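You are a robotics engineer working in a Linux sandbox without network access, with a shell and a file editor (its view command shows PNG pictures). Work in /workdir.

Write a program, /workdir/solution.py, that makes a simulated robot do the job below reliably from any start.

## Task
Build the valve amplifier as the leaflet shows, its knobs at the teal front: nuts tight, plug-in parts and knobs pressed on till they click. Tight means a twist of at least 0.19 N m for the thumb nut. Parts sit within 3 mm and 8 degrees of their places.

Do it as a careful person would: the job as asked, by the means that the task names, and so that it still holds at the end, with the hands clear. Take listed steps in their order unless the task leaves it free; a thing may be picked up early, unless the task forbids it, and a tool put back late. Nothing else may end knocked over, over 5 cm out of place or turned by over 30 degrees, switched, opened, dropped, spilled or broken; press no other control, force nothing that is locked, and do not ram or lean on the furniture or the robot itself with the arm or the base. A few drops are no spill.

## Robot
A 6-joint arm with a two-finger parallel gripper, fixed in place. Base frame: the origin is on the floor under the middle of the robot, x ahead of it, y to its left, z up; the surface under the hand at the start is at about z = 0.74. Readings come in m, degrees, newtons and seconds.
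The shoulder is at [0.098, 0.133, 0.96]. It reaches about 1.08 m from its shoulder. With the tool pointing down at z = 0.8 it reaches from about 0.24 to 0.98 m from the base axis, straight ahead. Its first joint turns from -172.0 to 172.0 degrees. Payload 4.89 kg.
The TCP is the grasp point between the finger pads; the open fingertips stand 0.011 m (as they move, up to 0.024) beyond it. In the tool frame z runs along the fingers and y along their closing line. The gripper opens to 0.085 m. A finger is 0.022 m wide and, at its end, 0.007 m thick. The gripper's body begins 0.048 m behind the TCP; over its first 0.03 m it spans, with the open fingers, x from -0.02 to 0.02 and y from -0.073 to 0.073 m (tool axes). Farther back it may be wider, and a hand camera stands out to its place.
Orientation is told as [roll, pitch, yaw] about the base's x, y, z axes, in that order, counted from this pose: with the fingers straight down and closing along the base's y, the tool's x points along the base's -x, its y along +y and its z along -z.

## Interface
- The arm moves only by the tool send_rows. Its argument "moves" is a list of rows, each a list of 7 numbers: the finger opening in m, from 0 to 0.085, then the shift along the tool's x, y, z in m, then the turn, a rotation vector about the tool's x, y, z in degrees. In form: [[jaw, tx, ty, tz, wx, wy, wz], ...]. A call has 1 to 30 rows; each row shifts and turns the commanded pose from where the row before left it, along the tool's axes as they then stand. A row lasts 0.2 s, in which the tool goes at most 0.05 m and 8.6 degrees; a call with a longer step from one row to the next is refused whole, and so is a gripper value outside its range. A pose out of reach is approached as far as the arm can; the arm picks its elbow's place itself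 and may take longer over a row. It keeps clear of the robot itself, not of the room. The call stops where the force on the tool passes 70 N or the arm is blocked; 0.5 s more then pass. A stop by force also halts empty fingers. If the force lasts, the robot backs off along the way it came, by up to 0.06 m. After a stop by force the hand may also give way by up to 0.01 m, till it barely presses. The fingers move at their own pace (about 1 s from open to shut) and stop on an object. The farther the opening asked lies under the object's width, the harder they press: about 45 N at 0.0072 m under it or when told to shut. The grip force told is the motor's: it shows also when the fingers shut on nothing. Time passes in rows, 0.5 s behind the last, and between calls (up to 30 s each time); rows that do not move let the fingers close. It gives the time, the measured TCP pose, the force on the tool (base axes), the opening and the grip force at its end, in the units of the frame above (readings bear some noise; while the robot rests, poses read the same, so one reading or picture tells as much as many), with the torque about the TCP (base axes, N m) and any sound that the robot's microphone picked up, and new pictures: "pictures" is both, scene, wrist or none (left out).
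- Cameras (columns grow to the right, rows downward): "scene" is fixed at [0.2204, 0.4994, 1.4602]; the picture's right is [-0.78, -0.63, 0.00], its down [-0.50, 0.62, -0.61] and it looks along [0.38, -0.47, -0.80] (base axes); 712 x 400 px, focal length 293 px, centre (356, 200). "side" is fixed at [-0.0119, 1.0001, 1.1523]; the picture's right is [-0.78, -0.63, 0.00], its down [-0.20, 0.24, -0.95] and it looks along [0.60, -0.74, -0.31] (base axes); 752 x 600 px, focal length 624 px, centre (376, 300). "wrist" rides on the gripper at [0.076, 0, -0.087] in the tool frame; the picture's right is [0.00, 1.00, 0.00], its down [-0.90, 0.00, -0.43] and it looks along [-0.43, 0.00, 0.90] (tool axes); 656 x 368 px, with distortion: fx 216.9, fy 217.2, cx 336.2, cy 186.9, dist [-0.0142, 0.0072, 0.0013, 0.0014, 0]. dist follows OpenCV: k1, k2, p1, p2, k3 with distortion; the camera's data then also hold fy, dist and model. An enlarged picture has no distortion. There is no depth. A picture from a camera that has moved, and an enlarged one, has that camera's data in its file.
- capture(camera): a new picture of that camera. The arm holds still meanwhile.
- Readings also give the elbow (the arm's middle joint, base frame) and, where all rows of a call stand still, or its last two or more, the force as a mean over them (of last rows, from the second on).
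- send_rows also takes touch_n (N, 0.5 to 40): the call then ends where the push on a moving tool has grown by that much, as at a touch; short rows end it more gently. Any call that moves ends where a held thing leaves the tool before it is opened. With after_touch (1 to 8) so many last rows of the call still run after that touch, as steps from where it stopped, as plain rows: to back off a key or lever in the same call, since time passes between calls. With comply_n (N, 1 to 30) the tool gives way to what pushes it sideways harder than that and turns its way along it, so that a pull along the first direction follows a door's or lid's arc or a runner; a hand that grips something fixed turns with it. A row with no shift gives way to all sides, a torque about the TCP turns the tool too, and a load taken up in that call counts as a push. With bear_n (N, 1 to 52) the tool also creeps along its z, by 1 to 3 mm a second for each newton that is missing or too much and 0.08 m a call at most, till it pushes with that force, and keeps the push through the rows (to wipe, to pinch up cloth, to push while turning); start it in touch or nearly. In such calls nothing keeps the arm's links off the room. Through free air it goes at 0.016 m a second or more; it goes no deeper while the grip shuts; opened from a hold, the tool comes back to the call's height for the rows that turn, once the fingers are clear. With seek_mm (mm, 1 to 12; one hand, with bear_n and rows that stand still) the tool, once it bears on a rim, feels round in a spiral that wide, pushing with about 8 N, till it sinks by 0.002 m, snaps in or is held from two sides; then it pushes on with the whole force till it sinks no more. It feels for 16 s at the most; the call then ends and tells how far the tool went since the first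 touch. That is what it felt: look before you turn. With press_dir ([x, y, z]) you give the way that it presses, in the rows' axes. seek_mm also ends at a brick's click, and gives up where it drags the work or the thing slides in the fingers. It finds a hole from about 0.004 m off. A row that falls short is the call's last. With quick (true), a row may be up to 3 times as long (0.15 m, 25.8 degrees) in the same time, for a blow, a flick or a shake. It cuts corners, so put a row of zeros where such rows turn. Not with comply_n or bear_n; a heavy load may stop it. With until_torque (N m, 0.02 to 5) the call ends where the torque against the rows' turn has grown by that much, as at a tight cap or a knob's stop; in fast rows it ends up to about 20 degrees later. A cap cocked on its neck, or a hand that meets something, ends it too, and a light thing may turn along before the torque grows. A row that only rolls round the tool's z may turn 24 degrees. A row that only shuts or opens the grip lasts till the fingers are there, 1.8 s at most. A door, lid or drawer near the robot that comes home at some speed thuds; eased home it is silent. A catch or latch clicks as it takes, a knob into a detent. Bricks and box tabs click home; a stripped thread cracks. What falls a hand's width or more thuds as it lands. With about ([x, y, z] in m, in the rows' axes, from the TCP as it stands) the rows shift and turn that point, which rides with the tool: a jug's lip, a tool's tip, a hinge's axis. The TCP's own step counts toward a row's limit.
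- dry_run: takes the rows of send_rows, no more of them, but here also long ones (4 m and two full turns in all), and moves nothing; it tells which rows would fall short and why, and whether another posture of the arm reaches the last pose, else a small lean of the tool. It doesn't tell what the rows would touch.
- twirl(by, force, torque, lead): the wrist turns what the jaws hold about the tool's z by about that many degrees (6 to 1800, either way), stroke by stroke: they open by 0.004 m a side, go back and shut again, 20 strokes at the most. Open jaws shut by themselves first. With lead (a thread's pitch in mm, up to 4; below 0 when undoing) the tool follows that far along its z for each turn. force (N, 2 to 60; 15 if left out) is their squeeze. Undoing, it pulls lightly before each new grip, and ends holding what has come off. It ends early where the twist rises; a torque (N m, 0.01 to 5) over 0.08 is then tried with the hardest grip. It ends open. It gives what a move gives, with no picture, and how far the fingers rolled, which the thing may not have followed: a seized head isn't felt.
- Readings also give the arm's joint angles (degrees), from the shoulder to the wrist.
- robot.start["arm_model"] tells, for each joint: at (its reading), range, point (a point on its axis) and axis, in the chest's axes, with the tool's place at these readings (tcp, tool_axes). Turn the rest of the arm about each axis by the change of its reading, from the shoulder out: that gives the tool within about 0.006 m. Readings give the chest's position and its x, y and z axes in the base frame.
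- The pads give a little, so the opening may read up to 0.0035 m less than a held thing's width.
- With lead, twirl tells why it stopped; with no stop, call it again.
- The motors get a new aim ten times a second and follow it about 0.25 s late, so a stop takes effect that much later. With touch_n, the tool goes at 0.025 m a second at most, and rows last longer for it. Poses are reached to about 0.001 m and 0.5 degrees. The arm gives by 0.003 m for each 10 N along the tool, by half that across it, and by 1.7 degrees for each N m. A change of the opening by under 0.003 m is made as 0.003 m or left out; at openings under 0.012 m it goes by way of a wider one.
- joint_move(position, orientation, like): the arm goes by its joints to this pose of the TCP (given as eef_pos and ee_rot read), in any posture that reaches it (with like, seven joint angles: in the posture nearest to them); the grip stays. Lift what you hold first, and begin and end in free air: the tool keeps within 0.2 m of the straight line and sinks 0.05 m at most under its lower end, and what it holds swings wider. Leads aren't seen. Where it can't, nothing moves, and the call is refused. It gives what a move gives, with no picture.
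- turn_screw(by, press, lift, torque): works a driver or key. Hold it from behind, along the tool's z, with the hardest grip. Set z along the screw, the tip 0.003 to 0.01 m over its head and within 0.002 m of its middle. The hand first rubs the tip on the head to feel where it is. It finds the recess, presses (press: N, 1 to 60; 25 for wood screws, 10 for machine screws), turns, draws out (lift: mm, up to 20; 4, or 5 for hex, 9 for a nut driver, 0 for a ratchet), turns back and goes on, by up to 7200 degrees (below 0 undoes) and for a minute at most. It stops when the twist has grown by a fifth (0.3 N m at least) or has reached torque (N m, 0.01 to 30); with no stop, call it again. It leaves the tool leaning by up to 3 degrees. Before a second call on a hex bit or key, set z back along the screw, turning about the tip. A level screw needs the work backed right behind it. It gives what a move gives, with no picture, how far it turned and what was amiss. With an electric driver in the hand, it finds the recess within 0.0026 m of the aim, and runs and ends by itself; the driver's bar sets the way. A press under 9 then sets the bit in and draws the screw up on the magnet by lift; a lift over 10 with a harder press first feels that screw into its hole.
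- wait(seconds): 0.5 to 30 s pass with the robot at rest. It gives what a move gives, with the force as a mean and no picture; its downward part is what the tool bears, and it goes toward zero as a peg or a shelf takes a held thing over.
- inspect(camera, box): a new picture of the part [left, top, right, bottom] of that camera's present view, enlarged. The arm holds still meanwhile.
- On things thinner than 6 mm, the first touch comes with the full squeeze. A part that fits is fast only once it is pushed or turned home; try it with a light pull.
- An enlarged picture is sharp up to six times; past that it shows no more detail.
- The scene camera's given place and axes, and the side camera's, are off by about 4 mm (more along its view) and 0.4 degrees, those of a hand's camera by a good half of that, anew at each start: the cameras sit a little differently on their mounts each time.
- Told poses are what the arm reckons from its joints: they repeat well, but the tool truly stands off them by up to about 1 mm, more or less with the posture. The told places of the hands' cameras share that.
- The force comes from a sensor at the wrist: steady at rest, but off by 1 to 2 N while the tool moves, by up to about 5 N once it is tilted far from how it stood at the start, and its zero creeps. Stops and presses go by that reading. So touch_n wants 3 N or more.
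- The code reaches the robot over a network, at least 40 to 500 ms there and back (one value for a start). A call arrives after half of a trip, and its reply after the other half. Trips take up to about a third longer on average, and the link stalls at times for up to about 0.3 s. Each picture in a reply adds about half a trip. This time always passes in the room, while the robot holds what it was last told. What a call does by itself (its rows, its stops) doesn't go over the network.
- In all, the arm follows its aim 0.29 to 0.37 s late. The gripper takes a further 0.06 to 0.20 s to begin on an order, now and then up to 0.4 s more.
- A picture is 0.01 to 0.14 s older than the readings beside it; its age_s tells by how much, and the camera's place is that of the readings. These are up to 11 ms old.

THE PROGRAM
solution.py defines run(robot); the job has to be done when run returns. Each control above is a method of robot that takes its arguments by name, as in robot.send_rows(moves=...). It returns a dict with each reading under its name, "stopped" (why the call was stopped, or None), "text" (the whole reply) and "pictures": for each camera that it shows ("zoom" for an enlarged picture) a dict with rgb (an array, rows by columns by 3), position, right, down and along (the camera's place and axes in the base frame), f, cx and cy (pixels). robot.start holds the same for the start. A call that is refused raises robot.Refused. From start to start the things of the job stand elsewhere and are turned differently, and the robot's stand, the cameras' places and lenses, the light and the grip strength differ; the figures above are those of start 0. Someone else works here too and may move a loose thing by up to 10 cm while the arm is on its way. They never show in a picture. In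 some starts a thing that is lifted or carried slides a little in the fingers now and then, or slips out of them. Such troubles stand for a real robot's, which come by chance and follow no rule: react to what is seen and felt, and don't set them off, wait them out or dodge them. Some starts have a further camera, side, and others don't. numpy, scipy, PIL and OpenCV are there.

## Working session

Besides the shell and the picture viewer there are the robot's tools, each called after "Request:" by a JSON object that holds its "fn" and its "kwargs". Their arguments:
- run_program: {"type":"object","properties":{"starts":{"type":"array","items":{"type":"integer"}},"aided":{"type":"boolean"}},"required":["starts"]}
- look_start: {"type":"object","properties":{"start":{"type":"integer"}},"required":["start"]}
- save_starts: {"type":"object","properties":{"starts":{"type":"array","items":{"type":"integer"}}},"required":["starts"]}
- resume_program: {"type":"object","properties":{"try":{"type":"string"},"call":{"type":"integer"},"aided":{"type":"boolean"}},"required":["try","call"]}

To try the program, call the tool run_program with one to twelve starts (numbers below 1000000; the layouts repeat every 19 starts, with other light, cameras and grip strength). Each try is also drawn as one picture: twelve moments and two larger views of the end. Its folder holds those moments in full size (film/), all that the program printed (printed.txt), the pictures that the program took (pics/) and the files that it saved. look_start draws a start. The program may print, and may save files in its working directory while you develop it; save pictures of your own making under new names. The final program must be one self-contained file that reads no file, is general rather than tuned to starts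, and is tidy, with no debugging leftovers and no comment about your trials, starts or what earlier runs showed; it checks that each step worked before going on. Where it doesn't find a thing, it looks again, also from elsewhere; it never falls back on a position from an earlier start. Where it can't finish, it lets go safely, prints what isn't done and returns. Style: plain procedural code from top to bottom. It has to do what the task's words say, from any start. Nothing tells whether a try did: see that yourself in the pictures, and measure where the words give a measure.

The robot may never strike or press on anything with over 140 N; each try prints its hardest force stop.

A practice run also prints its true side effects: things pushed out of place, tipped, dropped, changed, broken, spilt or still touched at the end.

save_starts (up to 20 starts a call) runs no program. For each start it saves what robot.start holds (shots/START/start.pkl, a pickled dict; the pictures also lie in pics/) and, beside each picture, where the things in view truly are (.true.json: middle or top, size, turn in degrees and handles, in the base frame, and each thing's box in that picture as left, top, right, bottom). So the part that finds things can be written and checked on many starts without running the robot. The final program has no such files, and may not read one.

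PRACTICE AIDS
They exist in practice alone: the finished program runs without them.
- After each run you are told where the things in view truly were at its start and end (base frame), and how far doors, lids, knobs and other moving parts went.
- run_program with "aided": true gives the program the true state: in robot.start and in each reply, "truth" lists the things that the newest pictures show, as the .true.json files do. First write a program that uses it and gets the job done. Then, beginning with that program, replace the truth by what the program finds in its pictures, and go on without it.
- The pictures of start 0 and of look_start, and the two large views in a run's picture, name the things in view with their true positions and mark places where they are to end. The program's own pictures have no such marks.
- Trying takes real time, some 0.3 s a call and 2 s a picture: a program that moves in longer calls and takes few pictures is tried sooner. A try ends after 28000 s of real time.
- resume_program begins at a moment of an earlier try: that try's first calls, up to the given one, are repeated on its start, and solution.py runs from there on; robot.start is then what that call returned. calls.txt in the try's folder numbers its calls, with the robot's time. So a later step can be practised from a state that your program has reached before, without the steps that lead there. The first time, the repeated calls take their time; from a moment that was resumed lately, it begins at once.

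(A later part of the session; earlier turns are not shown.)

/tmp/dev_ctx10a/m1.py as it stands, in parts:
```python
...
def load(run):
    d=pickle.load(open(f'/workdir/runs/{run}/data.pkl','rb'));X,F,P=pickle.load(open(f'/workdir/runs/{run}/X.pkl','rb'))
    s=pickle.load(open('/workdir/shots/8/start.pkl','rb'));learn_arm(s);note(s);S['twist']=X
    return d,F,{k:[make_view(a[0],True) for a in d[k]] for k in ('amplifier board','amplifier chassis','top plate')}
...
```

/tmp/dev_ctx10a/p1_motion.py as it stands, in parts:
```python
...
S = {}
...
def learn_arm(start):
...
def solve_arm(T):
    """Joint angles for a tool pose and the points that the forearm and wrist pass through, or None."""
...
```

```bash
cd /workdir; cat dev/p5_plan.py
```

```text
# ---------------------------------------------------------------- keeping clear

@functools.lru_cache(500)
def outline(key):
    """Points on the edges of a shape, the middle of these and their greatest distance from it."""
    points = edges(np.frombuffer(key).reshape(-1, 7), 4 * MM)[0]
    middle = (points.min(0) + points.max(0)) / 2
    return points, middle, np.linalg.norm(points - middle, axis=1).max()


def gap(shape, T, others):
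    """The least distance from a shape to the others, up to 30 mm."""
    points, middle, radius = outline(shape.tobytes())
    least, back = 30 * MM, inv(T)
    for other, U in others:
        theirs, centre, size = outline(other.tobytes())
        relative = back @ U
        if distance(shape, apply(relative, [centre]))[0] < size + least:
            mine = apply(inv(relative), points)
            mine = mine[np.linalg.norm(mine - centre, axis=1) < size + least]
            least = min(least, distance(shape, apply(relative, theirs)).min(), distance(other, mine).min(initial=1))
    return least


def lowest(shape, T):
    """How high the lowest point of a shape is above the table."""
    return apply(T, outline(shape.tobytes())[0])[:, 2].min() - S['table']


def standing(*left_out):
    """All that stands on the table."""
    return [(SOLID[t['kind']], t['T']) for t in S['things'] if all(t is not o for o in left_out)] + S['clutter'] + S['rests']


def arm_room(T, others):
    """The room round the forearm and wrist; below zero where the pose can't be taken."""
    arm = solve_arm(T)
    if arm is None:
        return -1.0
    return min([(arm[1][:, 2] - S['table']).min()] + [distance(shape, apply(inv(U), arm[1])).min() for shape, U in others]) - 0.085


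def room(T, opening, others):
    """The room round the hand and arm in a pose."""
    links = arm_room(T, others)
    if links < 0:
        return links
    hand = hand_shape(round(opening, 4))
    return min(links, lowest(hand[2:], T) - 2 * MM, gap(hand[:6], T, others), gap(hand[6:], T, others) - 4 * MM)


def moving_bodies():
    """The hand and what it holds, in the tool frame."""
    if S['held'] is None:
        return [(hand_shape(OPEN), np.eye(4))]
    return [(hand_shape(round(S['width'], 3)), np.eye(4)), (SOLID[S['held']['kind']], S['grip'])]


def route(A, B):
    """Poses that rise from A, swing over everything and come down to B, or None."""
    bodies, others = moving_bodies(), standing(S['held'])
    near = np.linalg.norm((A - B)[:2, 3]) < 0.02 and np.linalg.norm(turn_of(inv(A) @ B)) < 10
    for height in (0.0, 0.05, 0.07, 0.1, 0.14, 0.2, 0.3)[0 if near else 1 if S['held'] else 3:]:
        ends = [raised(T, max(0, height - min(lowest(shape, T @ G) for shape, G in bodies))) for T in (A, B)]
        way = sweep(*ends)
        if way is None or any(arm_room(P, others) < -0.01 for P in way):
            continue
        checked = [P for one, other in zip([ends[0]] + way, way) for P in between(one, other, 0.02, 10)]
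        if all(min(gap(shape, P @ G, others), lowest(shape, P @ G)) > (0.003 if near else 0.015) for P in checked for shape, G in bodies):
            return between(A, ends[0]) + way + between(ends[1], B)
    return None


def move(poses, jaw=None, **options):
    """Drive through the poses; it is trouble if the part in the hand is lost or something is in the way."""
    reply = send(poses, None if S['held'] else jaw, **options)
    if S['held'] and (reply['width'] < max(S['width'] - 5 * MM, S['width'] / 3) or 'left the tool' in str(reply['stopped'])):
        thing, S['held'] = S['held'], None
        thing['T'] = S['tool'] @ S['grip']
        send([S['aim']], S['width'] + 8 * MM)
        forget(thing)
        raise Trouble(f"the {thing['kind']} slipped out of the fingers")
    if reply['stopped'] and not options:
        raise Trouble('the move was stopped: ' + reply['stopped'])
    return reply


def arrived(T):
    return np.linalg.norm((S['tool'] - T)[:3, 3]) < 4 * MM


def detour(A, B):
    """A route by way of a pose nearer to the robot, or None."""
    for radius, height in ((0.55, 0.25), (0.65, 0.3)):
        outward = heading(A[:3, 3] + B[:3, 3] - 2 * S['shoulder'])
        via = hand_pose(apply(yawed((*S['shoulder'][:2], S['table']), outward), (radius, 0, height)), outward)
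        if (first := route(A, via)) and (second := route(via, B)):
            return first + second
    return None


def travel(goal, jaw=None):
    """Go to a pose over the top of things."""
    way = route(S['aim'], goal) or detour(S['aim'], goal)
    if way is None:
        raise Trouble('there is no free way')
    move(way, jaw)
    if not arrived(goal):
        raise Trouble('the arm fell short of its aim')


def forget(thing):
    """The thing is no longer where it was thought to be."""
    S['things'] = [other for other in S['things'] if other is not thing]
    S['lost'][thing['kind']] = middle_of(thing['kind'], thing['T'])
    S['refuted'].append(thing)


# ---------------------------------------------------------------- looking

# Turns and leans of the hand that show a thing from three sides.
AROUND = ((-70, 0), (0, 30), (70, 0))


def shoot(frame):
    """An enlarged picture of this part of the wrist camera's view."""
    picture = S['robot'].inspect(camera='wrist', box=[int(v) for v in frame])['pictures']['zoom']
    S['looks'] += 1
    change = inv(S['tool'] @ S['mount']) @ told_camera(picture)
    S['mount'] = S['mount'] @ pose(change[:3, 3] / S['looks'], turn_of(change) / S['looks'])
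    return make_view(picture, True) | {'frame': frame, 'stock': [dict(thing) for thing in S['things']]}


def look(point, size):
    """An enlarged wrist picture of what lies within size of a point."""
    lens = S['lens']
    local = apply(inv(S['tool'] @ S['mount'] @ S['twist']), point)
    middle = local[:2] / local[2] * lens['f'] + (lens['cx'], lens['cy'])
    whole = np.array(lens['rgb'].shape[1::-1])
    half = np.minimum(max(45, size * lens['f'] / local[2]), whole / 2)
    middle = np.clip(middle, half, whole - half)
    return shoot(np.r_[middle - half, middle + half])


def look_at(thing, margin=15 * MM):
    points, middle, radius = outline(SOLID[thing['kind']].tobytes())
    return look(apply(thing['T'], middle), radius + margin)


def viewpoint(point, yaw, lean, height, slant=20):
    """The hand's pose that puts the camera this high above a point, which then lies slant degrees off the tool's z."""
    T = hand_pose((0, 0, 0), yaw, lean)
    ray = T[:3, :3] @ (-np.sin(np.radians(slant)), 0, np.cos(np.radians(slant)))
    return at(T, point + ray * height / ray[2] - (T @ S['mount'])[:3, 3])


def go_to_see(point, poses, others):
    """Go to the first of the poses that can be taken and from which the point is in sight."""
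    for T in poses:
        eye = (T @ S['mount'])[:3, 3]
        blocked = any(hidden(shape, apply(inv(U), point[None]), apply(inv(U), eye))[0] for shape, U in others)
        if not blocked and room(T, OPEN, standing()) > 8 * MM and (way := route(S['aim'], T)):
            move(way, OPEN)
            if arrived(T):
                return True
    return False


def views_of(thing, turns, height, margin=15 * MM):
    """Pictures of a thing with the hand turned in these ways, as far as the arm can get there."""
    point, views = middle_of(thing['kind'], thing['T']), []
    outward = heading(point - S['shoulder'])
    for turn, lean in turns:
        poses = [viewpoint(point, outward + turn, lean, height), viewpoint(point, outward + turn / 2, 15, height + 0.04),
                 viewpoint(point, outward + turn / 6, 30, height), viewpoint(point, outward + turn / 10, 45, height)]
        if thing['seat'] is None and go_to_see(point, poses, standing(thing)) or go_to_see(point, poses, []):
            views.append(look_at(thing, margin))
    if not views:
        if thing['seat'] is None:
            forget(thing)
        raise Trouble(f"no view of the {thing['kind']} is within reach")
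    return views


# ---------------------------------------------------------------- choosing grasps

def spare():
    """How much wider than a part the fingers open, and the room that they must keep from other things."""
    return (4 * MM, 0.3 * MM) if S['cramped'] else (10 * MM, 1.5 * MM)


def upright(T):
    return squared_up(T) == UPRIGHT


def squared_up(T):
    """The turn that lays a part on the face on which it lies most nearly."""
    axis = np.abs(T[2, :3]).argmax()
    return {0: (0, -90 * np.sign(T[2, 0]), 0), 1: (90 * np.sign(T[2, 1]), 0, 0), 2: UPRIGHT if T[2, 2] > 0 else UPSIDE_DOWN}[axis]


def grasps(kind, T, leans):
    """Ways to hold a part as it lies: the hand's pose in the part's frame and the width."""
    for x, y, tip, *widths in GRIP[kind]:
        top = SOLID[kind][:, 4].max()
        if upright(T):
            angles = range(0, 360, 15 if kind in ROUND else 10 if kind == 'board' else 90)
            ways = [(yawed((0, 0, 0), a)[:3, 0], widths[a // 90 % 2]) for a in angles]
            up, point = UP, np.array([x, y, tip + 7]) * MM
        else:
            up, point = np.round(pose(turn=squared_up(T))[2, :3]), np.array([0, 0, top / 2])
            sizes = (*np.multiply(widths, MM), top)
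            ways = [(sign * np.eye(3)[k], sizes[k] / MM) for k in range(3) for sign in (-1, 1) if up[k] == 0]
        shifts = [(x * MM, 0, -z * MM) for x in (0, -5, 5, -10, 10) for z in (0, 4)] if S['cramped'] else [(0, 0, 0)]
        for (closing, width), lean, shift in itertools.product(ways, leans, shifts):
            G = np.eye(4)
            G[:3, :3] = np.array([np.cross(up, closing), closing, -up]).T
            G = at(G, point) @ pose(shift, (0, lean, 0)) @ pose((0, 0, 7 * MM - fingertip(width * MM)))
            yield G, width * MM


def clear_of_floor(kind, G, width, T, goal):
    """Shift a grasp so that the pads stay above what the part rests on. At the goal, a nut may fall the last bit."""
    for attitude, margin in ((T, 2.2 * MM), (goal, -1.5 * MM if kind == 'nut' and not upright(goal) else 2.2 * MM)):
        up = np.round(pose(turn=squared_up(attitude))[2, :3])
        pads = apply(G, outline(hand_shape(round(width, 4))[:2].tobytes())[0])
        floor = (outline(SOLID[kind].tobytes())[0] @ up).min() if kind not in BIG else 0
        G = at(G, G[:3, 3] + up * max(0, floor + margin - (pads @ up).min()))
    return G


def bite(kind, G, width):
    """How far the pads reach past a part's axis."""
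    if kind in BIG:
        return 11 * MM
    bottom, top = SHAPE[kind][0, 3:5] if kind in ROUND else SOLID[kind][0, 3:5] + (5 * MM, -5 * MM)
    x, _, z = apply(inv(G), np.linspace(bottom + MM, top - MM, 20)[:, None] * UP).T
    return np.minimum(11 * MM - np.abs(x), fingertip(width) - z).max()


def drawn_back(T, G, distance):
    """The hand's pose before a grasp: as nearly above the part at T as the plane of the pads allows."""
    hand, up = T @ G, T[:3, 2] if upright(T) else UP
    return at(hand, hand[:3, 3] + distance * unit(up - (up @ hand[:3, 1]) * hand[:3, 1]))


def roomy_grasps(thing, T, goal, leans):
    """The grasps with room for the hand, for a part that lies at T and is to end the same way up as the goal."""
    kind, others, (wider, least) = thing['kind'], standing(thing), spare()
    for G, width in grasps(kind, T, leans):
        G = clear_of_floor(kind, G, width, T, goal)
        level = abs((goal @ G)[2, 1]) < 0.2 and (goal @ G)[2, 2] < -0.5
        if level and bite(kind, G, width) > 1.2 * MM and solve_arm(raised(T @ G, 0.1)) and solve_arm(drawn_back(T, G, 0.06)):
            own = gap(hand_shape(round(width + wider, 4)), T @ G, [(SOLID[kind], T)]) if kind in BIG else 1
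            if own > least and (free := min(room(T @ G, width + wider, others), 2 * own)) > least:
                yield G, width, free


def turning(T):
    """How far the wrist is turned from its middle in a pose, from 0 to 1."""
    return abs(wrap(heading(T[:3, 1]) - 90 - heading(T[:3, 3] - S['shoulder']))) / 180


def plan(thing, goals, leans):
    """The best grasp that takes a part to one of the goals, which come with a cost each: grasp, width and goal."""
    T, others, options = thing['T'], standing(thing), []
    for G, width, free in roomy_grasps(thing, T, goals[0][0], leans) if goals else []:
        effort = 12 * MM / free + 4 * MM / bite(thing['kind'], G, width) + 20 * width + 200 * (T @ G)[2, 3]
        effort += S['doubt'] * S['dice'].random() + 0.2 * turning(T @ G)
        options += [(cost + effort + 8 * (2 + (T @ G)[2, 2] + (goal @ G)[2, 2]) + 0.2 * turning(goal @ G), G, width, goal)
                    for goal, cost in goals]
    best, rooms = (np.inf,), {}
    for cost, G, width, goal in sorted(options, key=lambda option: option[0]):
        if cost + 0.4 > best[0]:
            break
        key = np.round(goal @ G + 1e-6, 3).tobytes(), width
        if key not in rooms:
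            rooms[key] = room(goal @ G, width + 4 * MM, others) if solve_arm(raised(goal @ G, 0.09)) else -1
        if rooms[key] > 1.5 * MM and cost + 12 * MM / rooms[key] < best[0]:
            best = cost + 12 * MM / rooms[key], G, width, goal
    return best[1:] or None


def free_poses(thing, turn, near, step=20):
    """Poses on the bare table, well within reach, in which a thing can rest turned so; each with a cost."""
    kind, others = thing['kind'], standing(thing)
    need = 0.07 if kind in BIG else 0.04
    spots = np.argwhere(S['bare'][::8, ::8] > need) * 8 * CELL + S['corner']
    spots = np.c_[spots, np.full(len(spots), S['table'])]
    clear = np.min([distance(shape, apply(inv(U), spots + 0.01 * UP)) for shape, U in others], 0)
    radius = np.linalg.norm((spots - S['shoulder'])[:, :2], axis=1)
    costs = 4 * np.linalg.norm(spots - near, axis=1) + 0.04 / np.clip(clear - need + 0.02, 0.01, 0.08) + 3 * np.abs(radius - 0.6)
    rest, rim = resting(kind, turn), outline(SOLID[kind][:1].tobytes())[0]
    goals, taken = [], []
    for k in np.argsort(costs):
        if clear[k] > need and 0.36 < radius[k] < 0.86 and all(np.linalg.norm(spots[k] - spot) > 0.06 for spot in taken):
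            poses = [yawed(spots[k], yaw) @ rest for yaw in range(0, 360, step)]
            if kind in BIG:
                poses = [T for T in poses if read_map('bare', apply(T, rim)).all() and gap(SOLID[kind], T, others) > 8 * MM]
            cost = costs[k] + S['doubt'] * S['dice'].random()
            goals += [(T, cost) for T in poses]
            taken += [spots[k]] if poses else []
        if len(taken) == 12:
            break
    return goals


def next_move(thing, seat):
    """Grasp, width, goal and whether that is the seat; if not, it is a pose on the table that brings the part nearer to it."""
    kind, T = thing['kind'], thing['T']
    slight, tipping = (-15, 15, -23, 23, -30, 30), (-55, -45, -35, 35, 45, 55)
    any_lean = (0, *slight, -37, 37, -45, 45)
    on_table = lambda turn, step=20: free_poses(thing, turn, (T[:3, 3] + seat[:3, 3]) / 2, step)
    if upright(T):
        turns = range(0, 360, 15) if kind in ROUND else (0, 180) if kind == 'regulator' else (0,)
        seats = [(seat @ yawed((0, 0, 0), turn), 0) for turn in turns]
        seats = seats if kind in BIG or T[2, 2] > 0.985 else []
        direct = plan(thing, seats, (0, *slight) if kind in BIG else (0,))
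        aside = None if direct else plan(thing, on_table(UPRIGHT), any_lean)
        direct = direct or (None if aside else plan(thing, seats, any_lean))
    elif squared_up(T) == UPSIDE_DOWN:
        direct, aside = None, (plan(thing, on_table(ON_SIDE), tipping) or plan(thing, on_table(ON_END), tipping)
                               or plan(thing, on_table(UPSIDE_DOWN), any_lean))
    else:
        direct, aside = None, plan(thing, on_table(UPRIGHT), tipping)
        if not aside:
            inward = [(goal, cost) for goal, cost in on_table(squared_up(T), 30) if goal[:3, 2] @ unit(S['shoulder'] - goal[:3, 3]) > 0]
            aside = plan(thing, [(goal, cost) for goal, cost in inward if any(
                free > 6 * MM for _, _, free in roomy_grasps(thing, goal, seat, (-45, 45)))], any_lean)
    return (*direct, True) if direct else (*aside, False) if aside else None


def plan_drag(thing):
    """How to draw a small part to where it can be gripped: the pose of the shut hand on its top and the shift, or None."""
    kind, T, others, options = thing['kind'], thing['T'], standing(thing), []
    top = apply(T, outline(SOLID[kind].tobytes())[0])[:, 2].max() + fingertip(0)
    places = middle_of(kind, T)[:2] + np.vstack([(0, 0), 4 * MM * COMPASS[::2]])
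    for way in COMPASS if kind not in BIG else ():
        hands = [hand_pose((*place, top), heading(way) + turn) for place in places for turn in (0, 180, 30, 150, -30, -150, 90, -90)]
        for length in np.arange(0, 25, 6) * MM:
            shift = pose((*(length * way), 0))
            hands = [hand for hand in hands if room(shift @ hand, 0, others) > MM]
            if not hands or gap(SOLID[kind], raised(shift @ T, 6 * MM), others) < -1.5 * MM:
                break
            if length:
                free = max((free for _, _, free in roomy_grasps(thing, shift @ T, T, (0, -30, 30))), default=0)
                options.append((free + length * (0.1 + 0.1 * S['doubt'] * S['dice'].random()), hands[0], shift))
    return max(options, key=lambda option: option[0])[1:] if options else None
```

```bash
cd /workdir; cat dev/p1_motion.py; cat runs/035_start134/calls.txt | head -20; cat runs/035_start134/pics/000_wrist.json
```

```text
import functools
import itertools

import cv2
import numpy as np
from scipy import ndimage
from scipy.spatial.transform import Rotation

MM = 0.001
UP = np.array([0.0, 0.0, 1.0])
DOWN = np.diag([-1.0, 1.0, -1.0, 1.0])
OPEN = 0.085

S = {}


class Trouble(Exception):
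    """A step did not go as expected and has to start anew."""


# ---------------------------------------------------------------- poses

def pose(position=(0, 0, 0), turn=(0, 0, 0)):
    """A 4x4 pose from a position and a rotation vector in degrees."""
    T = np.eye(4)
    T[:3, :3] = cv2.Rodrigues(np.radians(np.array(turn, float)))[0]
    T[:3, 3] = position
    return T


def turn_of(T):
    return Rotation.from_matrix(T[:3, :3]).as_rotvec(degrees=True)


def inv(T):
    return np.linalg.inv(T)


def apply(T, points):
    return np.asarray(points, float) @ T[:3, :3].T + T[:3, 3]


def at(T, position):
    T = T.copy()
    T[:3, 3] = position
    return T


def raised(T, height):
    return at(T, T[:3, 3] + height * UP)


def yawed(position, yaw):
    return pose(position, (0, 0, yaw))


def heading(vector):
    return np.degrees(np.arctan2(vector[1], vector[0]))


def wrap(angle):
    return (angle + 180) % 360 - 180


def unit(vector):
    return vector / np.linalg.norm(vector, axis=-1, keepdims=True)


def hand_pose(position, yaw, lean=0.0):
    """Fingers down, the camera looking towards yaw; a lean swings the fingertips that way."""
    return yawed(position, yaw) @ pose(turn=(0, -lean, 0)) @ DOWN


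# ---------------------------------------------------------------- the arm

def learn_arm(start):
    model = start['arm_model']
    point = np.array(model['point']) + start['chest position']
    side = np.array(model['axis'][1])
    flat = lambda v: np.linalg.norm(v - (v @ side) * side)
    S['shoulder'] = point[0]
    S['upper'], S['fore'] = flat(point[3] - point[1]), flat(point[4] - point[3])
    S['wrist'] = abs((point[6] - point[5]) @ model['axis'][5])
    S['offset'] = (point[6] - point[0]) @ side
    S['tool_length'] = (np.array(model['tcp']) - model['point'][5]) @ model['axis'][6]
    S['limits'] = np.array(model['range'])[[0, 1, 3, 4, 5, 6]]
    tool = np.eye(4)
    tool[:3, :3] = Rotation.from_matrix(np.array(start['chest axes']).T @ np.array(model['tool_axes']).T).as_matrix()
    tool[:3, 3] = start['eef_pos']
    S['mount'] = inv(tool) @ told_camera(start['pictures']['wrist'])
    S['aim'], S['lens'] = tool, start['pictures']['wrist']


def solve_arm(T):
    """Joint angles for a tool pose and the points that the forearm and wrist pass through, or None."""
    z = T[:3, 2]
    centre = T[:3, 3] - S['tool_length'] * z - S['shoulder']
    radius = np.hypot(*centre[:2])
    if radius < S['offset'] + 0.1:
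        return None
    q1 = np.arctan2(centre[1], centre[0]) - np.arcsin(S['offset'] / radius)
    out, side = np.array([np.cos(q1), np.sin(q1), 0]), np.array([-np.sin(q1), np.cos(q1), 0])
    link = unit(np.cross(z, side))
    wrist = centre - S['wrist'] * link
    a, b, u, v = S['upper'], S['fore'], wrist @ out, wrist[2]
    bend = (u * u + v * v - a * a - b * b) / (2 * a * b)
    if not -0.85 < bend < 0.975:
        return None
    q3 = np.arccos(bend)
    q2 = np.arctan2(u, v) - np.arctan2(b * np.sin(q3), a + b * bend)
    q = np.degrees([q1, q2, q3, q2 + q3 + np.arctan2(link[2], link @ out), np.arccos(side @ z),
                    np.arctan2(link @ T[:3, 1], -link @ T[:3, 0])])
    if np.any(q < S['limits'][:, 0] + 4) or np.any(q > S['limits'][:, 1] - 4) or abs(q[4] - 90) > 62:
        return None
    elbow, end = a * (np.sin(q2) * out + np.cos(q2) * UP), u * out + v * UP
    chain = np.array([end + k * (elbow - end) for k in (0.45, 0.3, 0.15, 0)] + [(end + wrist) / 2, wrist, centre, centre + 0.07 * z])
    near_stand = (np.hypot(chain[:, 0], chain[:, 1]) < 0.29) & (chain[:, 2] < -0.03)
    near_mast = not -104 < q[0] < np.interp(q[1], (-20, -10, 0), (28, 80, 110))
    return None if near_stand.any() or near_mast else (q, chain + S['shoulder'])


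def note(reply):
    """Keep the newest readings."""
    if 'eef_pos' in reply:
        S['reply'] = reply
        S['tool'] = np.eye(4)
        S['tool'][:3, :3] = Rotation.from_euler('xyz', reply['ee_rot'], degrees=True).as_matrix() @ DOWN[:3, :3]
        S['tool'][:3, 3] = reply['eef_pos']
        S['clicked'] = S.get('clicked') or any(word in str(reply.get('heard')) for word in ('snap', 'click'))
    return reply


def send(poses, jaw=None, **options):
    """Drive through the poses, one row for each, and keep track of the commanded pose."""
    S['jaw'] = S['jaw'] if jaw is None else float(np.clip(jaw, 0, OPEN))
    way = [S['aim']] + poses
    steps = [inv(A) @ B for A, B in zip(way, poses)]
    rows = [[S['jaw'], *np.round(step[:3, 3], 6).tolist(), *np.round(turn_of(step), 4).tolist()] for step in steps]
    for first in range(0, len(rows), 30):
        reply = note(S['robot'].send_rows(moves=rows[first:first + 30], **options))
        if reply['stopped'] or 'out of reach' in reply['text']:
            break
    aim = way[-1]
    if reply['stopped'] or 'bear_n' in options:
        along = unit(way[-1][:3, 3] - way[0][:3, 3] + 1e-9 * aim[:3, 2])
        aim = at(aim, aim[:3, 3] + along * (along @ (S['tool'] - aim)[:3, 3]))
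    miss = inv(aim) @ S['tool']
    if 'seek_mm' in options or np.linalg.norm(miss[:3, 3]) > 1.3 * MM or np.linalg.norm(turn_of(miss)) > 0.8:
        S['aim'] = S['tool']
    else:
        S['aim'] = aim @ pose(0.25 * miss[:3, 3], 0.25 * turn_of(miss))
    return reply


def between(A, B, step=0.04, turn=7.5):
    """Poses on the straight way from A to B."""
    rotation = turn_of(inv(A) @ B)
    shift = B[:3, 3] - A[:3, 3]
    n = int(max(1, np.ceil(np.linalg.norm(shift) / step), np.ceil(np.linalg.norm(rotation) / turn)))
    return [at(A @ pose(turn=rotation * k / n), A[:3, 3] + shift * k / n) for k in range(1, n + 1)]


def sweep(A, B, step=0.045):
    """Poses on an arc about the robot from A to B, turning the way that the wrist allows, or None."""
    ends = solve_arm(A), solve_arm(B)
    if ends[1] is None:
        return None
    a, b = A[:3, 3] - S['shoulder'], B[:3, 3] - S['shoulder']
    swing = wrap(heading(b) - heading(a))
    change = B[:3, :3] @ A[:3, :3].T
    spin = np.degrees(np.arctan2(change[1, 0] - change[0, 1], change[0, 0] + change[1, 1]))
    if ends[0] is not None:
        spin += 360 * np.round(((ends[1][0] - ends[0][0]) @ [1, 0, 0, 0, 0, -1] - spin) / 360)
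    rest = turn_of(inv(A) @ yawed((0, 0, 0), -spin) @ B)
    ra, rb = np.hypot(*a[:2]), np.hypot(*b[:2])
    length = np.linalg.norm([max(ra, rb) * np.radians(swing), rb - ra, b[2] - a[2]])
    n = int(max(1, np.ceil(length / step), np.ceil((abs(spin) + np.linalg.norm(rest)) / 8.3)))
    poses = []
    for t in np.arange(1, n + 1) / n:
        angle, radius = np.radians(heading(a) + t * swing), ra + t * (rb - ra)
        place = S['shoulder'] + [radius * np.cos(angle), radius * np.sin(angle), a[2] + t * (b[2] - a[2])]
        poses.append(at(yawed((0, 0, 0), t * spin) @ A @ pose(turn=t * rest), place))
    return poses


# ---------------------------------------------------------------- cameras

def told_camera(picture):
    T = np.eye(4)
    T[:3, :3] = Rotation.from_matrix(np.array([picture['right'], picture['down'], picture['along']]).T).as_matrix()
    T[:3, 3] = picture['position']
    return T
1 30.9 s send_rows
2 62.0 s send_rows
3 93.0 s send_rows
4 124.0 s send_rows
5 155.0 s send_rows
6 186.0 s send_rows
7 217.0 s send_rows
8 248.0 s send_rows
9 279.0 s send_rows
10 310.0 s send_rows
11 341.0 s send_rows
12 372.5 s send_rows
{"position": [-0.1205, -0.5588, 1.1099], "right": [0.0005, 1.0, -0.0012], "down": [0.9021, 0.0001, 0.4316], "along": [0.4316, -0.0013, -0.9021], "f": 216.9, "cx": 336.2, "cy": 186.9, "fy": 217.2, "dist": [-0.0142, 0.0072, 0.0013, 0.0014, 0], "model": "radial", "age_s": 0.102}
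```

```bash
cd /workdir; cat dev/p0_debug.py; cat dev/cs.py; cat dev/rv.py
```

```text
# DEBUG BEGIN
import time
def _f(x):
    if isinstance(x, np.ndarray) and x.shape == (4, 4):
        return '<' + ' '.join(f'{v:.1f}' for v in x[:3, 3] * 1000) + '|' + ' '.join(f'{v:.1f}' for v in turn_of(x)) + '>'
    if isinstance(x, (np.ndarray, list, tuple)):
        return '[' + ' '.join(_f(v) for v in x) + ']'
    if isinstance(x, (float, np.floating)):
        return f'{x:.2f}' if abs(x) > 0.02 or x == 0 else f'{x:.4f}'
    return str(x)
def log(*a):
    with open('log.txt', 'a') as f:
        f.write(f"{S['reply'].get('clock', 0):6.0f} c{S.get('calls', 0)} " + ' '.join(_f(x) for x in a) + '\n')
    if a[0] in ('found', 'plan') and TRUTH and mounted():
        T = a[3] if a[0] == 'found' else min([t for t in S['things'] if t['kind'] == a[1] and t['seat'] is None], key=lambda t: t['known'] is False)['T']
        c = [t for l in TRUTH for t in l if a[1] in t['name']]
        if c and a[0] == 'found':
            t = min(c[::-1], key=lambda t: round(np.linalg.norm(middle_of(a[1], T) - t['centre']), 3))
            log('  truth', (middle_of(a[1], T) - t['centre']) / MM, {k: t[k] for k in t if k not in ('name', 'box', 'handles')})
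    if a[0] == 'trouble' and not isinstance(a[1], Trouble):
        import traceback
        log('EXC', traceback.format_exc())
    if a[0] in ('DONE', 'trouble'):
        import pickle
        pickle.dump(_state(), open(f"S_{S.get('calls', 0)}.pkl", 'wb'))
def _light(v): return {k: v[k] for k in ('call', 'frame', 'stock', 'tool', 'opening', 'earlier') if k in v}
def _state():
    return {k: [_light(v) for v in S[k]] if k in ('tiles', 'sights') else S[k] for k in S if k not in ('robot', 'reply', 'lens')}
def snap_pair(view, earlier): view['earlier'] = _light(earlier)
def snap_case(name, views, thing):
    import pickle
    if name == 'confirm' and (len(views) < 2 or not S['doubt']): return
    truth = [[t for t in l if thing['kind'] in t['name']] for l in TRUTH]
    pickle.dump(dict(S=_state(), views=[_light(v) for v in views], thing=thing, truth=truth), open(f"case_{S['calls']}_{name}.pkl", 'wb'))
_shoot = shoot
def shoot(frame): return _shoot(frame) | {'call': S['calls']}
def snap(name, view, items, others=()):
    S['snaps'] = S.get('snaps', 0) + 1
    im = np.clip(view['rgb'][..., ::-1] * 1.2, 0, 255).astype(np.uint8)
    for shape, T in items:
        p, w = visible_edges(shape, T, view, others)
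        if len(p) == 0: continue
        n, o, s = find_edges(view, apply(T, p), w @ T[:3, :3].T, 1.0)
        for (u, v), oo, ss in zip(project(view, apply(T, p))[0], o, s):
            cv2.circle(im, (int(u * 16), int(v * 16)), 14, (0, 255, 255) if abs(oo) < 1.3 and ss > .5 else (255, 0, 255), -1, cv2.LINE_AA, 4)
    cv2.imwrite(f"d{S['reply'].get('clock', 0):04.0f}_{S['snaps']}_{name}.jpg", im[::-1, ::-1])
def snap_face(face):
    S['snaps'] = S.get('snaps', 0) + 1
    cv2.imwrite(f"d{S['reply'].get('clock', 0):04.0f}_{S['snaps']}_face.jpg", np.clip(face[::-1] ** 2, 0, 255).astype(np.uint8))
INJECT = None
TRUTH = []
class _Count:
    def __init__(self, robot): self._r = robot
    def __getattr__(self, k):
        v = getattr(self._r, k)
        if k in ('start', 'Refused'): return v
        def call(**kw):
            r = INJECT(self._r, kw) if k == 'send_rows' and INJECT else v(**kw)
            if r.get('truth'): TRUTH.append(r['truth']); del TRUTH[:-14]
            S['calls'] = S.get('calls', 0) + 1
            odd = {q: r[q] for q in r if q not in ('eef_pos','ee_rot','contact_force','ft_torque','width','grip_force','joint angles','stopped','text','pictures','elbow','chest position','chest axes','truth','clock','mean force','fingers rolled','strokes') and not q.startswith(('joints allow','stopped in'))}
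            if r.get('stopped') and 'changed by as much' not in r['stopped']: odd['stopped'] = r['stopped']
            if odd and k != 'inspect': log('   !', k, str(odd)[:400])
            return r
        return call
_run = run
def run(robot):
    try:
        _run(_Count(robot))
    finally:
        log('cpu', time.process_time())
# DEBUG END
# dev: recovery cases of a run
exec(open('/workdir/dev/rv.py').read())
import os
np.set_printoptions(precision=3,suppress=True,linewidth=200)
_calls={}
def view_of(run,light):
    if run not in _calls:
        calls=[int(l.split()[0]) for l in open(f'/workdir/runs/{run}/calls.txt') if 'inspect' in l]
        fs=sorted(glob.glob(f'/workdir/runs/{run}/pics/*_zoom.png'),key=lambda f:int(f.split('/')[-1].split('_')[0]))
        _calls[run]=dict(zip(calls,fs))
    f=_calls[run][light['call']]
    j=json.load(open(f[:-3]+'json')); j['rgb']=cv2.imread(f)[...,::-1].copy()
    S['reply']={'width':light['opening']}
    return make_view(j,True)|{k:light[k] for k in ('call','frame','stock')}
def load_case(f):
    run=f.split('/')[-2]; c=pickle.load(open(f,'rb')); S.clear(); S.update(c['S']); c['run']=run
    c['light']=c['views']; c['views']=[view_of(run,l) for l in c['light']]
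    return c
def cases(pat,name):
    return sorted(glob.glob(f'/workdir/runs/{pat}/case_*_{name}.pkl'),key=lambda f:(f.split('/')[-2],int(f.split('_')[-2])))
def case_file(start,call):
    run=sorted(glob.glob(f'/workdir/runs/*_start{start}'))[-1]
    fs=sorted(glob.glob(run+'/case_*.pkl'),key=lambda f:abs(int(f.split('_')[-2])-call))
    return fs[0]
def overlay(view,items,others=(),gain=1.3):
    im=np.clip(view['rgb'][...,::-1]*gain,0,255).astype(np.uint8).copy()
    for shape,T,col in items:
        p,w=visible_edges(shape,T,view,others)
        if len(p):
            for u,v in project(view,apply(T,p))[0]: cv2.circle(im,(int(u*16),int(v*16)),14,col,-1,cv2.LINE_AA,4)
    return im
def crop(im,view,point,size,out=220):
    (u,v),d=project(view,point); r=size*view['f']/d
    M=np.array([[-out/2/r,0,out/2+u*out/2/r],[0,-out/2/r,out/2+v*out/2/r]])
    return cv2.warpAffine(im,M,(out,out),flags=cv2.INTER_AREA)
def sheet(ims,cols,path='/tmp/m.png'):
    ims=list(ims)
    while len(ims)%cols: ims.append(ims[0]*0)
    cv2.imwrite(path,np.vstack([np.hstack(ims[k:k+cols]) for k in range(0,len(ims),cols)]))
def label(im,t): cv2.putText(im,str(t),(2,12),0,0.42,(0,255,255),1,cv2.LINE_AA); return im
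# dev: rebuild views from a run's pictures
import json,glob,pickle
exec(open('/workdir/dev/devlib.py').read())
exec(open('/workdir/dev/p7_job.py').read())
log=lambda *a:None
snap=lambda *a:None
snap_face=lambda *a:None
def load_state(run,call):
    fs=sorted(glob.glob(f'/workdir/runs/{run}/S_*.pkl'),key=lambda f:int(f.split('_')[-1][:-4]))
    fs=[f for f in fs if int(f.split('_')[-1][:-4])<=call] or fs[:1]
    S.update(pickle.load(open(fs[-1],'rb')))
def pic_of(run,call):
    calls=[int(l.split()[0]) for l in open(f'/workdir/runs/{run}/calls.txt') if 'inspect' in l]
    fs=sorted(glob.glob(f'/workdir/runs/{run}/pics/*_zoom.png'),key=lambda f:int(f.split('/')[-1].split('_')[0]))
    return fs[calls.index(call)]
def load_view(run,call,opening=0.085):
    f=pic_of(run,call)
    j=json.load(open(f[:-3]+'json'))
    j['rgb']=cv2.imread(f)[...,::-1].copy()
    S['reply']={'width':opening}
    return make_view(j,True)
```

Request:
{"fn": "save_starts", "kwargs": {"starts": [134,153,172,191,210,229,248,67,136,139,142,144,150,151,152,154,155,156,157,158]}}

```text
shots/134: start.pkl, pics/000_scene.true.json, pics/000_wrist.true.json, pics/000_side.true.json
shots/153: start.pkl, pics/000_scene.true.json, pics/000_wrist.true.json, pics/000_side.true.json
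shots/172: start.pkl, pics/000_scene.true.json, pics/000_wrist.true.json, pics/000_side.true.json
shots/191: start.pkl, pics/000_scene.true.json, pics/000_wrist.true.json, pics/000_side.true.json
shots/210: start.pkl, pics/000_scene.true.json, pics/000_wrist.true.json, pics/000_side.true.json
shots/229: start.pkl, pics/000_scene.true.json, pics/000_wrist.true.json, pics/000_side.true.json
shots/248: start.pkl, pics/000_scene.true.json, pics/000_wrist.true.json, pics/000_side.true.json
shots/67: start.pkl, pics/000_scene.true.json, pics/000_wrist.true.json, pics/000_side.true.json
shots/136: start.pkl, pics/000_scene.true.json, pics/000_wrist.true.json, pics/000_side.true.json
shots/139: start.pkl, pics/000_scene.true.json, pics/000_wrist.true.json, pics/000_side.true.json
shots/142: start.pkl, pics/000_scene.true.json, pics/000_wrist.true.json, pics/000_side.true.json
shots/144: start.pkl, pics/000_scene.true.json, pics/000_wrist.true.json, pics/000_side.true.json
shots/150: start.pkl, pics/000_scene.true.json, pics/000_wrist.true.json, pics/000_side.true.json
shots/151: start.pkl, pics/000_scene.true.json, pics/000_wrist.true.json, pics/000_side.true.json
shots/152: start.pkl, pics/000_scene.true.json, pics/000_wrist.true.json, pics/000_side.true.json
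shots/154: start.pkl, pics/000_scene.true.json, pics/000_wrist.true.json, pics/000_side.true.json
shots/155: start.pkl, pics/000_scene.true.json, pics/000_wrist.true.json, pics/000_side.true.json
shots/156: start.pkl, pics/000_scene.true.json, pics/000_wrist.true.json, pics/000_side.true.json
shots/157: start.pkl, pics/000_scene.true.json, pics/000_wrist.true.json, pics/000_side.true.json
shots/158: start.pkl, pics/000_scene.true.json, pics/000_wrist.true.json, pics/000_side.true.json
```

```bash
cd /workdir; cat > /tmp/t1.py <<'E'
exec(open('/workdir/dev/cs.py').read())
for d in sorted(glob.glob('/workdir/shots/*'),key=lambda d:(int(d.split('/')[-1])%19,int(d.split('/')[-1]))):
    st=pickle.load(open(d+'/start.pkl','rb')); n=int(d.split('/')[-1])
    S.clear(); S['table']=.74; learn_arm(st)
    a=solve_arm(S['aim'])
    print(n,n%19,np.round(st['eef_pos'],3),np.round(st['ee_rot'],0),np.round(st['joint angles'],0),'sh',np.round(S['shoulder'],3),None if a is None else np.round(a[0]))
E
python3 /tmp/t1.py
```

```text
0 0 [0.509 0.01  1.002] [0. 0. 0.] [-16.  -5.   0. 116. 111.  90. -16.] sh [ 0.06 -0.    0.96] [-16.  -5. 116. 111.  90. -16.]
152 0 [0.483 0.298 1.077] [0. 0. 0.] [ 20.   2.   0.  98. 100.  90.  20.] sh [0.06 0.   0.96] [ 20.   2.  98. 100.  90.  20.]
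1 1 [ 0.224 -0.387  1.016] [0. 0. 0.] [-86. -10.   0. 118. 108.  90. -86.] sh [0.06 0.   0.96] [-86. -10. 118. 108.  90. -86.]
134 1 [-0.045 -0.559  1.023] [0. 0. 0.] [-114.   10.    0.   96.  107.   90. -114.] sh [ 0.06 -0.    0.96] None
153 1 [ 0.061 -0.557  1.073] [ 0.  0. -0.] [-104.    7.    0.   92.  100.   90. -104.] sh [0.06 0.   0.96] [-104.    7.   92.  100.   90. -104.]
172 1 [ 0.312 -0.405  1.049] [0. 0. 0.] [-74.  -3.   0. 107. 104.  90. -75.] sh [0.06 0.   0.96] [-75.  -3. 107. 104.  90. -75.]
191 1 [-0.031 -0.586  1.061] [0. 0. 0.] [-112.   13.    0.   88.  100.   90. -112.] sh [0.06 0.   0.96] None
210 1 [ 0.197 -0.516  1.033] [0. 0. 0.] [-90.   5.   0. 101. 106.  90. -90.] sh [ 0.06 -0.    0.96] [-90.   5. 101. 106.  90. -90.]
229 1 [ 0.39  -0.341  1.08 ] [0. 0. 0.] [-62.  -4.   0. 103.  99.  90. -62.] sh [ 0.06 -0.    0.96] [-62.  -4. 103.  99.  90. -62.]
248 1 [ 0.598 -0.068  1.065] [0. 0. 0.] [-22.   6.   0.  96. 101.  90. -22.] sh [0.06 0.   0.96] [-21.   6.  96. 101.  90. -21.]
2 2 [0.272 0.347 1.008] [-0.  0.  0.] [ 39. -12.   0. 120. 109.  90.  39.] sh [0.06 0.   0.96] [ 39. -12. 120. 109.  90.  39.]
154 2 [0.353 0.393 1.009] [0. 0. 0.] [ 37.   0.   0. 110. 110.  90.  37.] sh [0.06 0.   0.96] [ 37.   0. 110. 110.  90.  37.]
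3 3 [ 0.22  -0.385  0.987] [0. 0. 0.] [-86.  -9.   0. 122. 112.  90. -86.] sh [0.06 0.   0.96] [-86.  -9. 122. 112.  90. -86.]
136 3 [ 0.401 -0.268  1.043] [0. 0. 0.] [-56.  -9.   0. 113. 104.  90. -56.] sh [ 0.06 -0.    0.96] [-56.  -9. 113. 104.  90. -56.]
155 3 [ 0.19  -0.492  1.004] [0. 0. 0.] [-90.   3.   0. 107. 111.  90. -90.] sh [ 0.06 -0.    0.96] [-91.   3. 107. 111.  90. -91.]
4 4 [0.538 0.227 1.006] [ 0.  0. -0.] [ 11.   6.   0. 104. 110.  90.  11.] sh [0.06 0.   0.96] [ 11.   6. 104. 110.  90.  11.]
156 4 [0.36  0.284 1.015] [0. 0. 0.] [ 24. -11.   0. 119. 108.  90.  24.] sh [0.06 0.   0.96] [ 24. -11. 119. 108.  90.  24.]
5 5 [ 0.613 -0.036  1.058] [0. 0. 0.] [-18.   7.   0.  95. 102.  90. -18.] sh [ 0.06 -0.    0.96] [-18.   7.  95. 102.  90. -18.]
157 5 [0.194 0.531 1.096] [ 0. -0.  0.] [62.  6.  0. 91. 97. 90. 62.] sh [ 0.06 -0.    0.96] [62.  6. 91. 97. 90. 62.]
6 6 [0.539 0.134 1.05 ] [0. 0. 0.] [  0.  -0.   0. 104. 104.  90.   0.] sh [0.06 0.   0.96] [  0.  -0. 104. 104.  90.  -0.]
139 6 [0.4   0.423 1.021] [0. 0. 0.] [ 37.   7.   0. 100. 108.  90.  37.] sh [0.06 0.   0.96] [ 37.   7. 101. 108.  90.  37.]
158 6 [0.547 0.122 1.023] [-0.  0.  0.] [ -1.   1.   0. 106. 108.  90.  -1.] sh [0.06 0.   0.96] [ -1.   1. 106. 108.  90.  -1.]
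7 7 [0.37  0.269 1.046] [0. 0. 0.] [ 22. -13.   0. 116. 103.  90.  22.] sh [ 0.06 -0.    0.96] [ 22. -13. 116. 103.  90.  22.]
8 8 [0.519 0.254 1.013] [0. 0. 0.] [ 14.   5.   0. 104. 109.  90.  14.] sh [ 0.06 -0.    0.96] [ 14.   5. 104. 109.  90.  14.]
9 9 [0.306 0.454 1.027] [0. 0. 0.] [ 47.   3.   0. 104. 107.  90.  47.] sh [0.06 0.   0.96] [ 47.   3. 104. 107.  90.  47.]
142 9 [0.63  0.082 1.074] [ 0. -0.  0.] [-5. 10.  0. 90. 99. 90. -5.] sh [ 0.06 -0.    0.96] [-5. 10. 89. 99. 90. -5.]
10 10 [ 0.176 -0.608  1.042] [ 0.  0. -0.] [-92.  17.   0.  86. 102.  90. -92.] sh [0.06 0.   0.96] [-92.  17.  86. 102.  90. -92.]
67 10 [ 0.03  -0.53   1.078] [ 0.  0. -0.] [-108.    4.    0.   96.   99.   90. -108.] sh [ 0.06 -0.    0.96] None
11 11 [0.524 0.292 1.035] [0. 0. 0.] [ 18.   7.   0.  98. 106.  90.  18.] sh [0.06 0.   0.96] [ 18.   7.  98. 105.  90.  18.]
144 11 [0.254 0.354 1.083] [-0.  0.  0.] [ 42. -15.   0. 111.  96.  90.  42.] sh [ 0.06 -0.    0.96] [ 42. -15. 111.  97.  90.  42.]
12 12 [0.505 0.32  1.039] [0. 0. 0.] [ 22.   7.   0.  98. 105.  90.  22.] sh [0.06 0.   0.96] [ 22.   7.  98. 105.  90.  21.]
13 13 [ 0.316 -0.545  0.996] [0. 0. 0.] [-78.  16.   0.  93. 109.  90. -78.] sh [0.06 0.   0.96] [-78.  16.  93. 109.  90. -78.]
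14 14 [ 0.406 -0.346  1.005] [0. 0. 0.] [-61.   0.   0. 110. 110.  90. -61.] sh [ 0.06 -0.    0.96] [-61.   0. 110. 111.  90. -61.]
15 15 [0.389 0.352 1.02 ] [0. 0. 0.] [ 31.  -1.   0. 110. 108.  90.  31.] sh [0.06 0.   0.96] [ 31.  -1. 110. 108.  90.  31.]
16 16 [0.271 0.35  1.054] [0. 0. 0.] [ 40. -13.   0. 115. 102.  90.  40.] sh [0.06 0.   0.96] [ 40. -13. 115. 102.  90.  40.]
17 17 [0.432 0.346 1.083] [-0.  0.  0.] [28.  0.  0. 98. 99. 90. 28.] sh [0.06 0.   0.96] [28.  0. 98. 99. 90. 28.]
150 17 [ 0.551 -0.103  1.091] [ 0. -0.  0.] [-27.  -1.   0.  98.  98.  90. -27.] sh [ 0.06 -0.    0.96] [-27.  -1.  98.  98.  90. -27.]
18 18 [0.523 0.243 1.059] [-0.  0.  0.] [ 13.   3.   0.  99. 102.  90.  13.] sh [0.06 0.   0.96] [ 13.   3.  99. 102.  90.  13.]
151 18 [0.331 0.472 1.016] [0. 0. 0.] [ 46.   8.   0. 101. 108.  90.  46.] sh [0.06 0.   0.96] [ 46.   7. 101. 108.  90.  46.]
```

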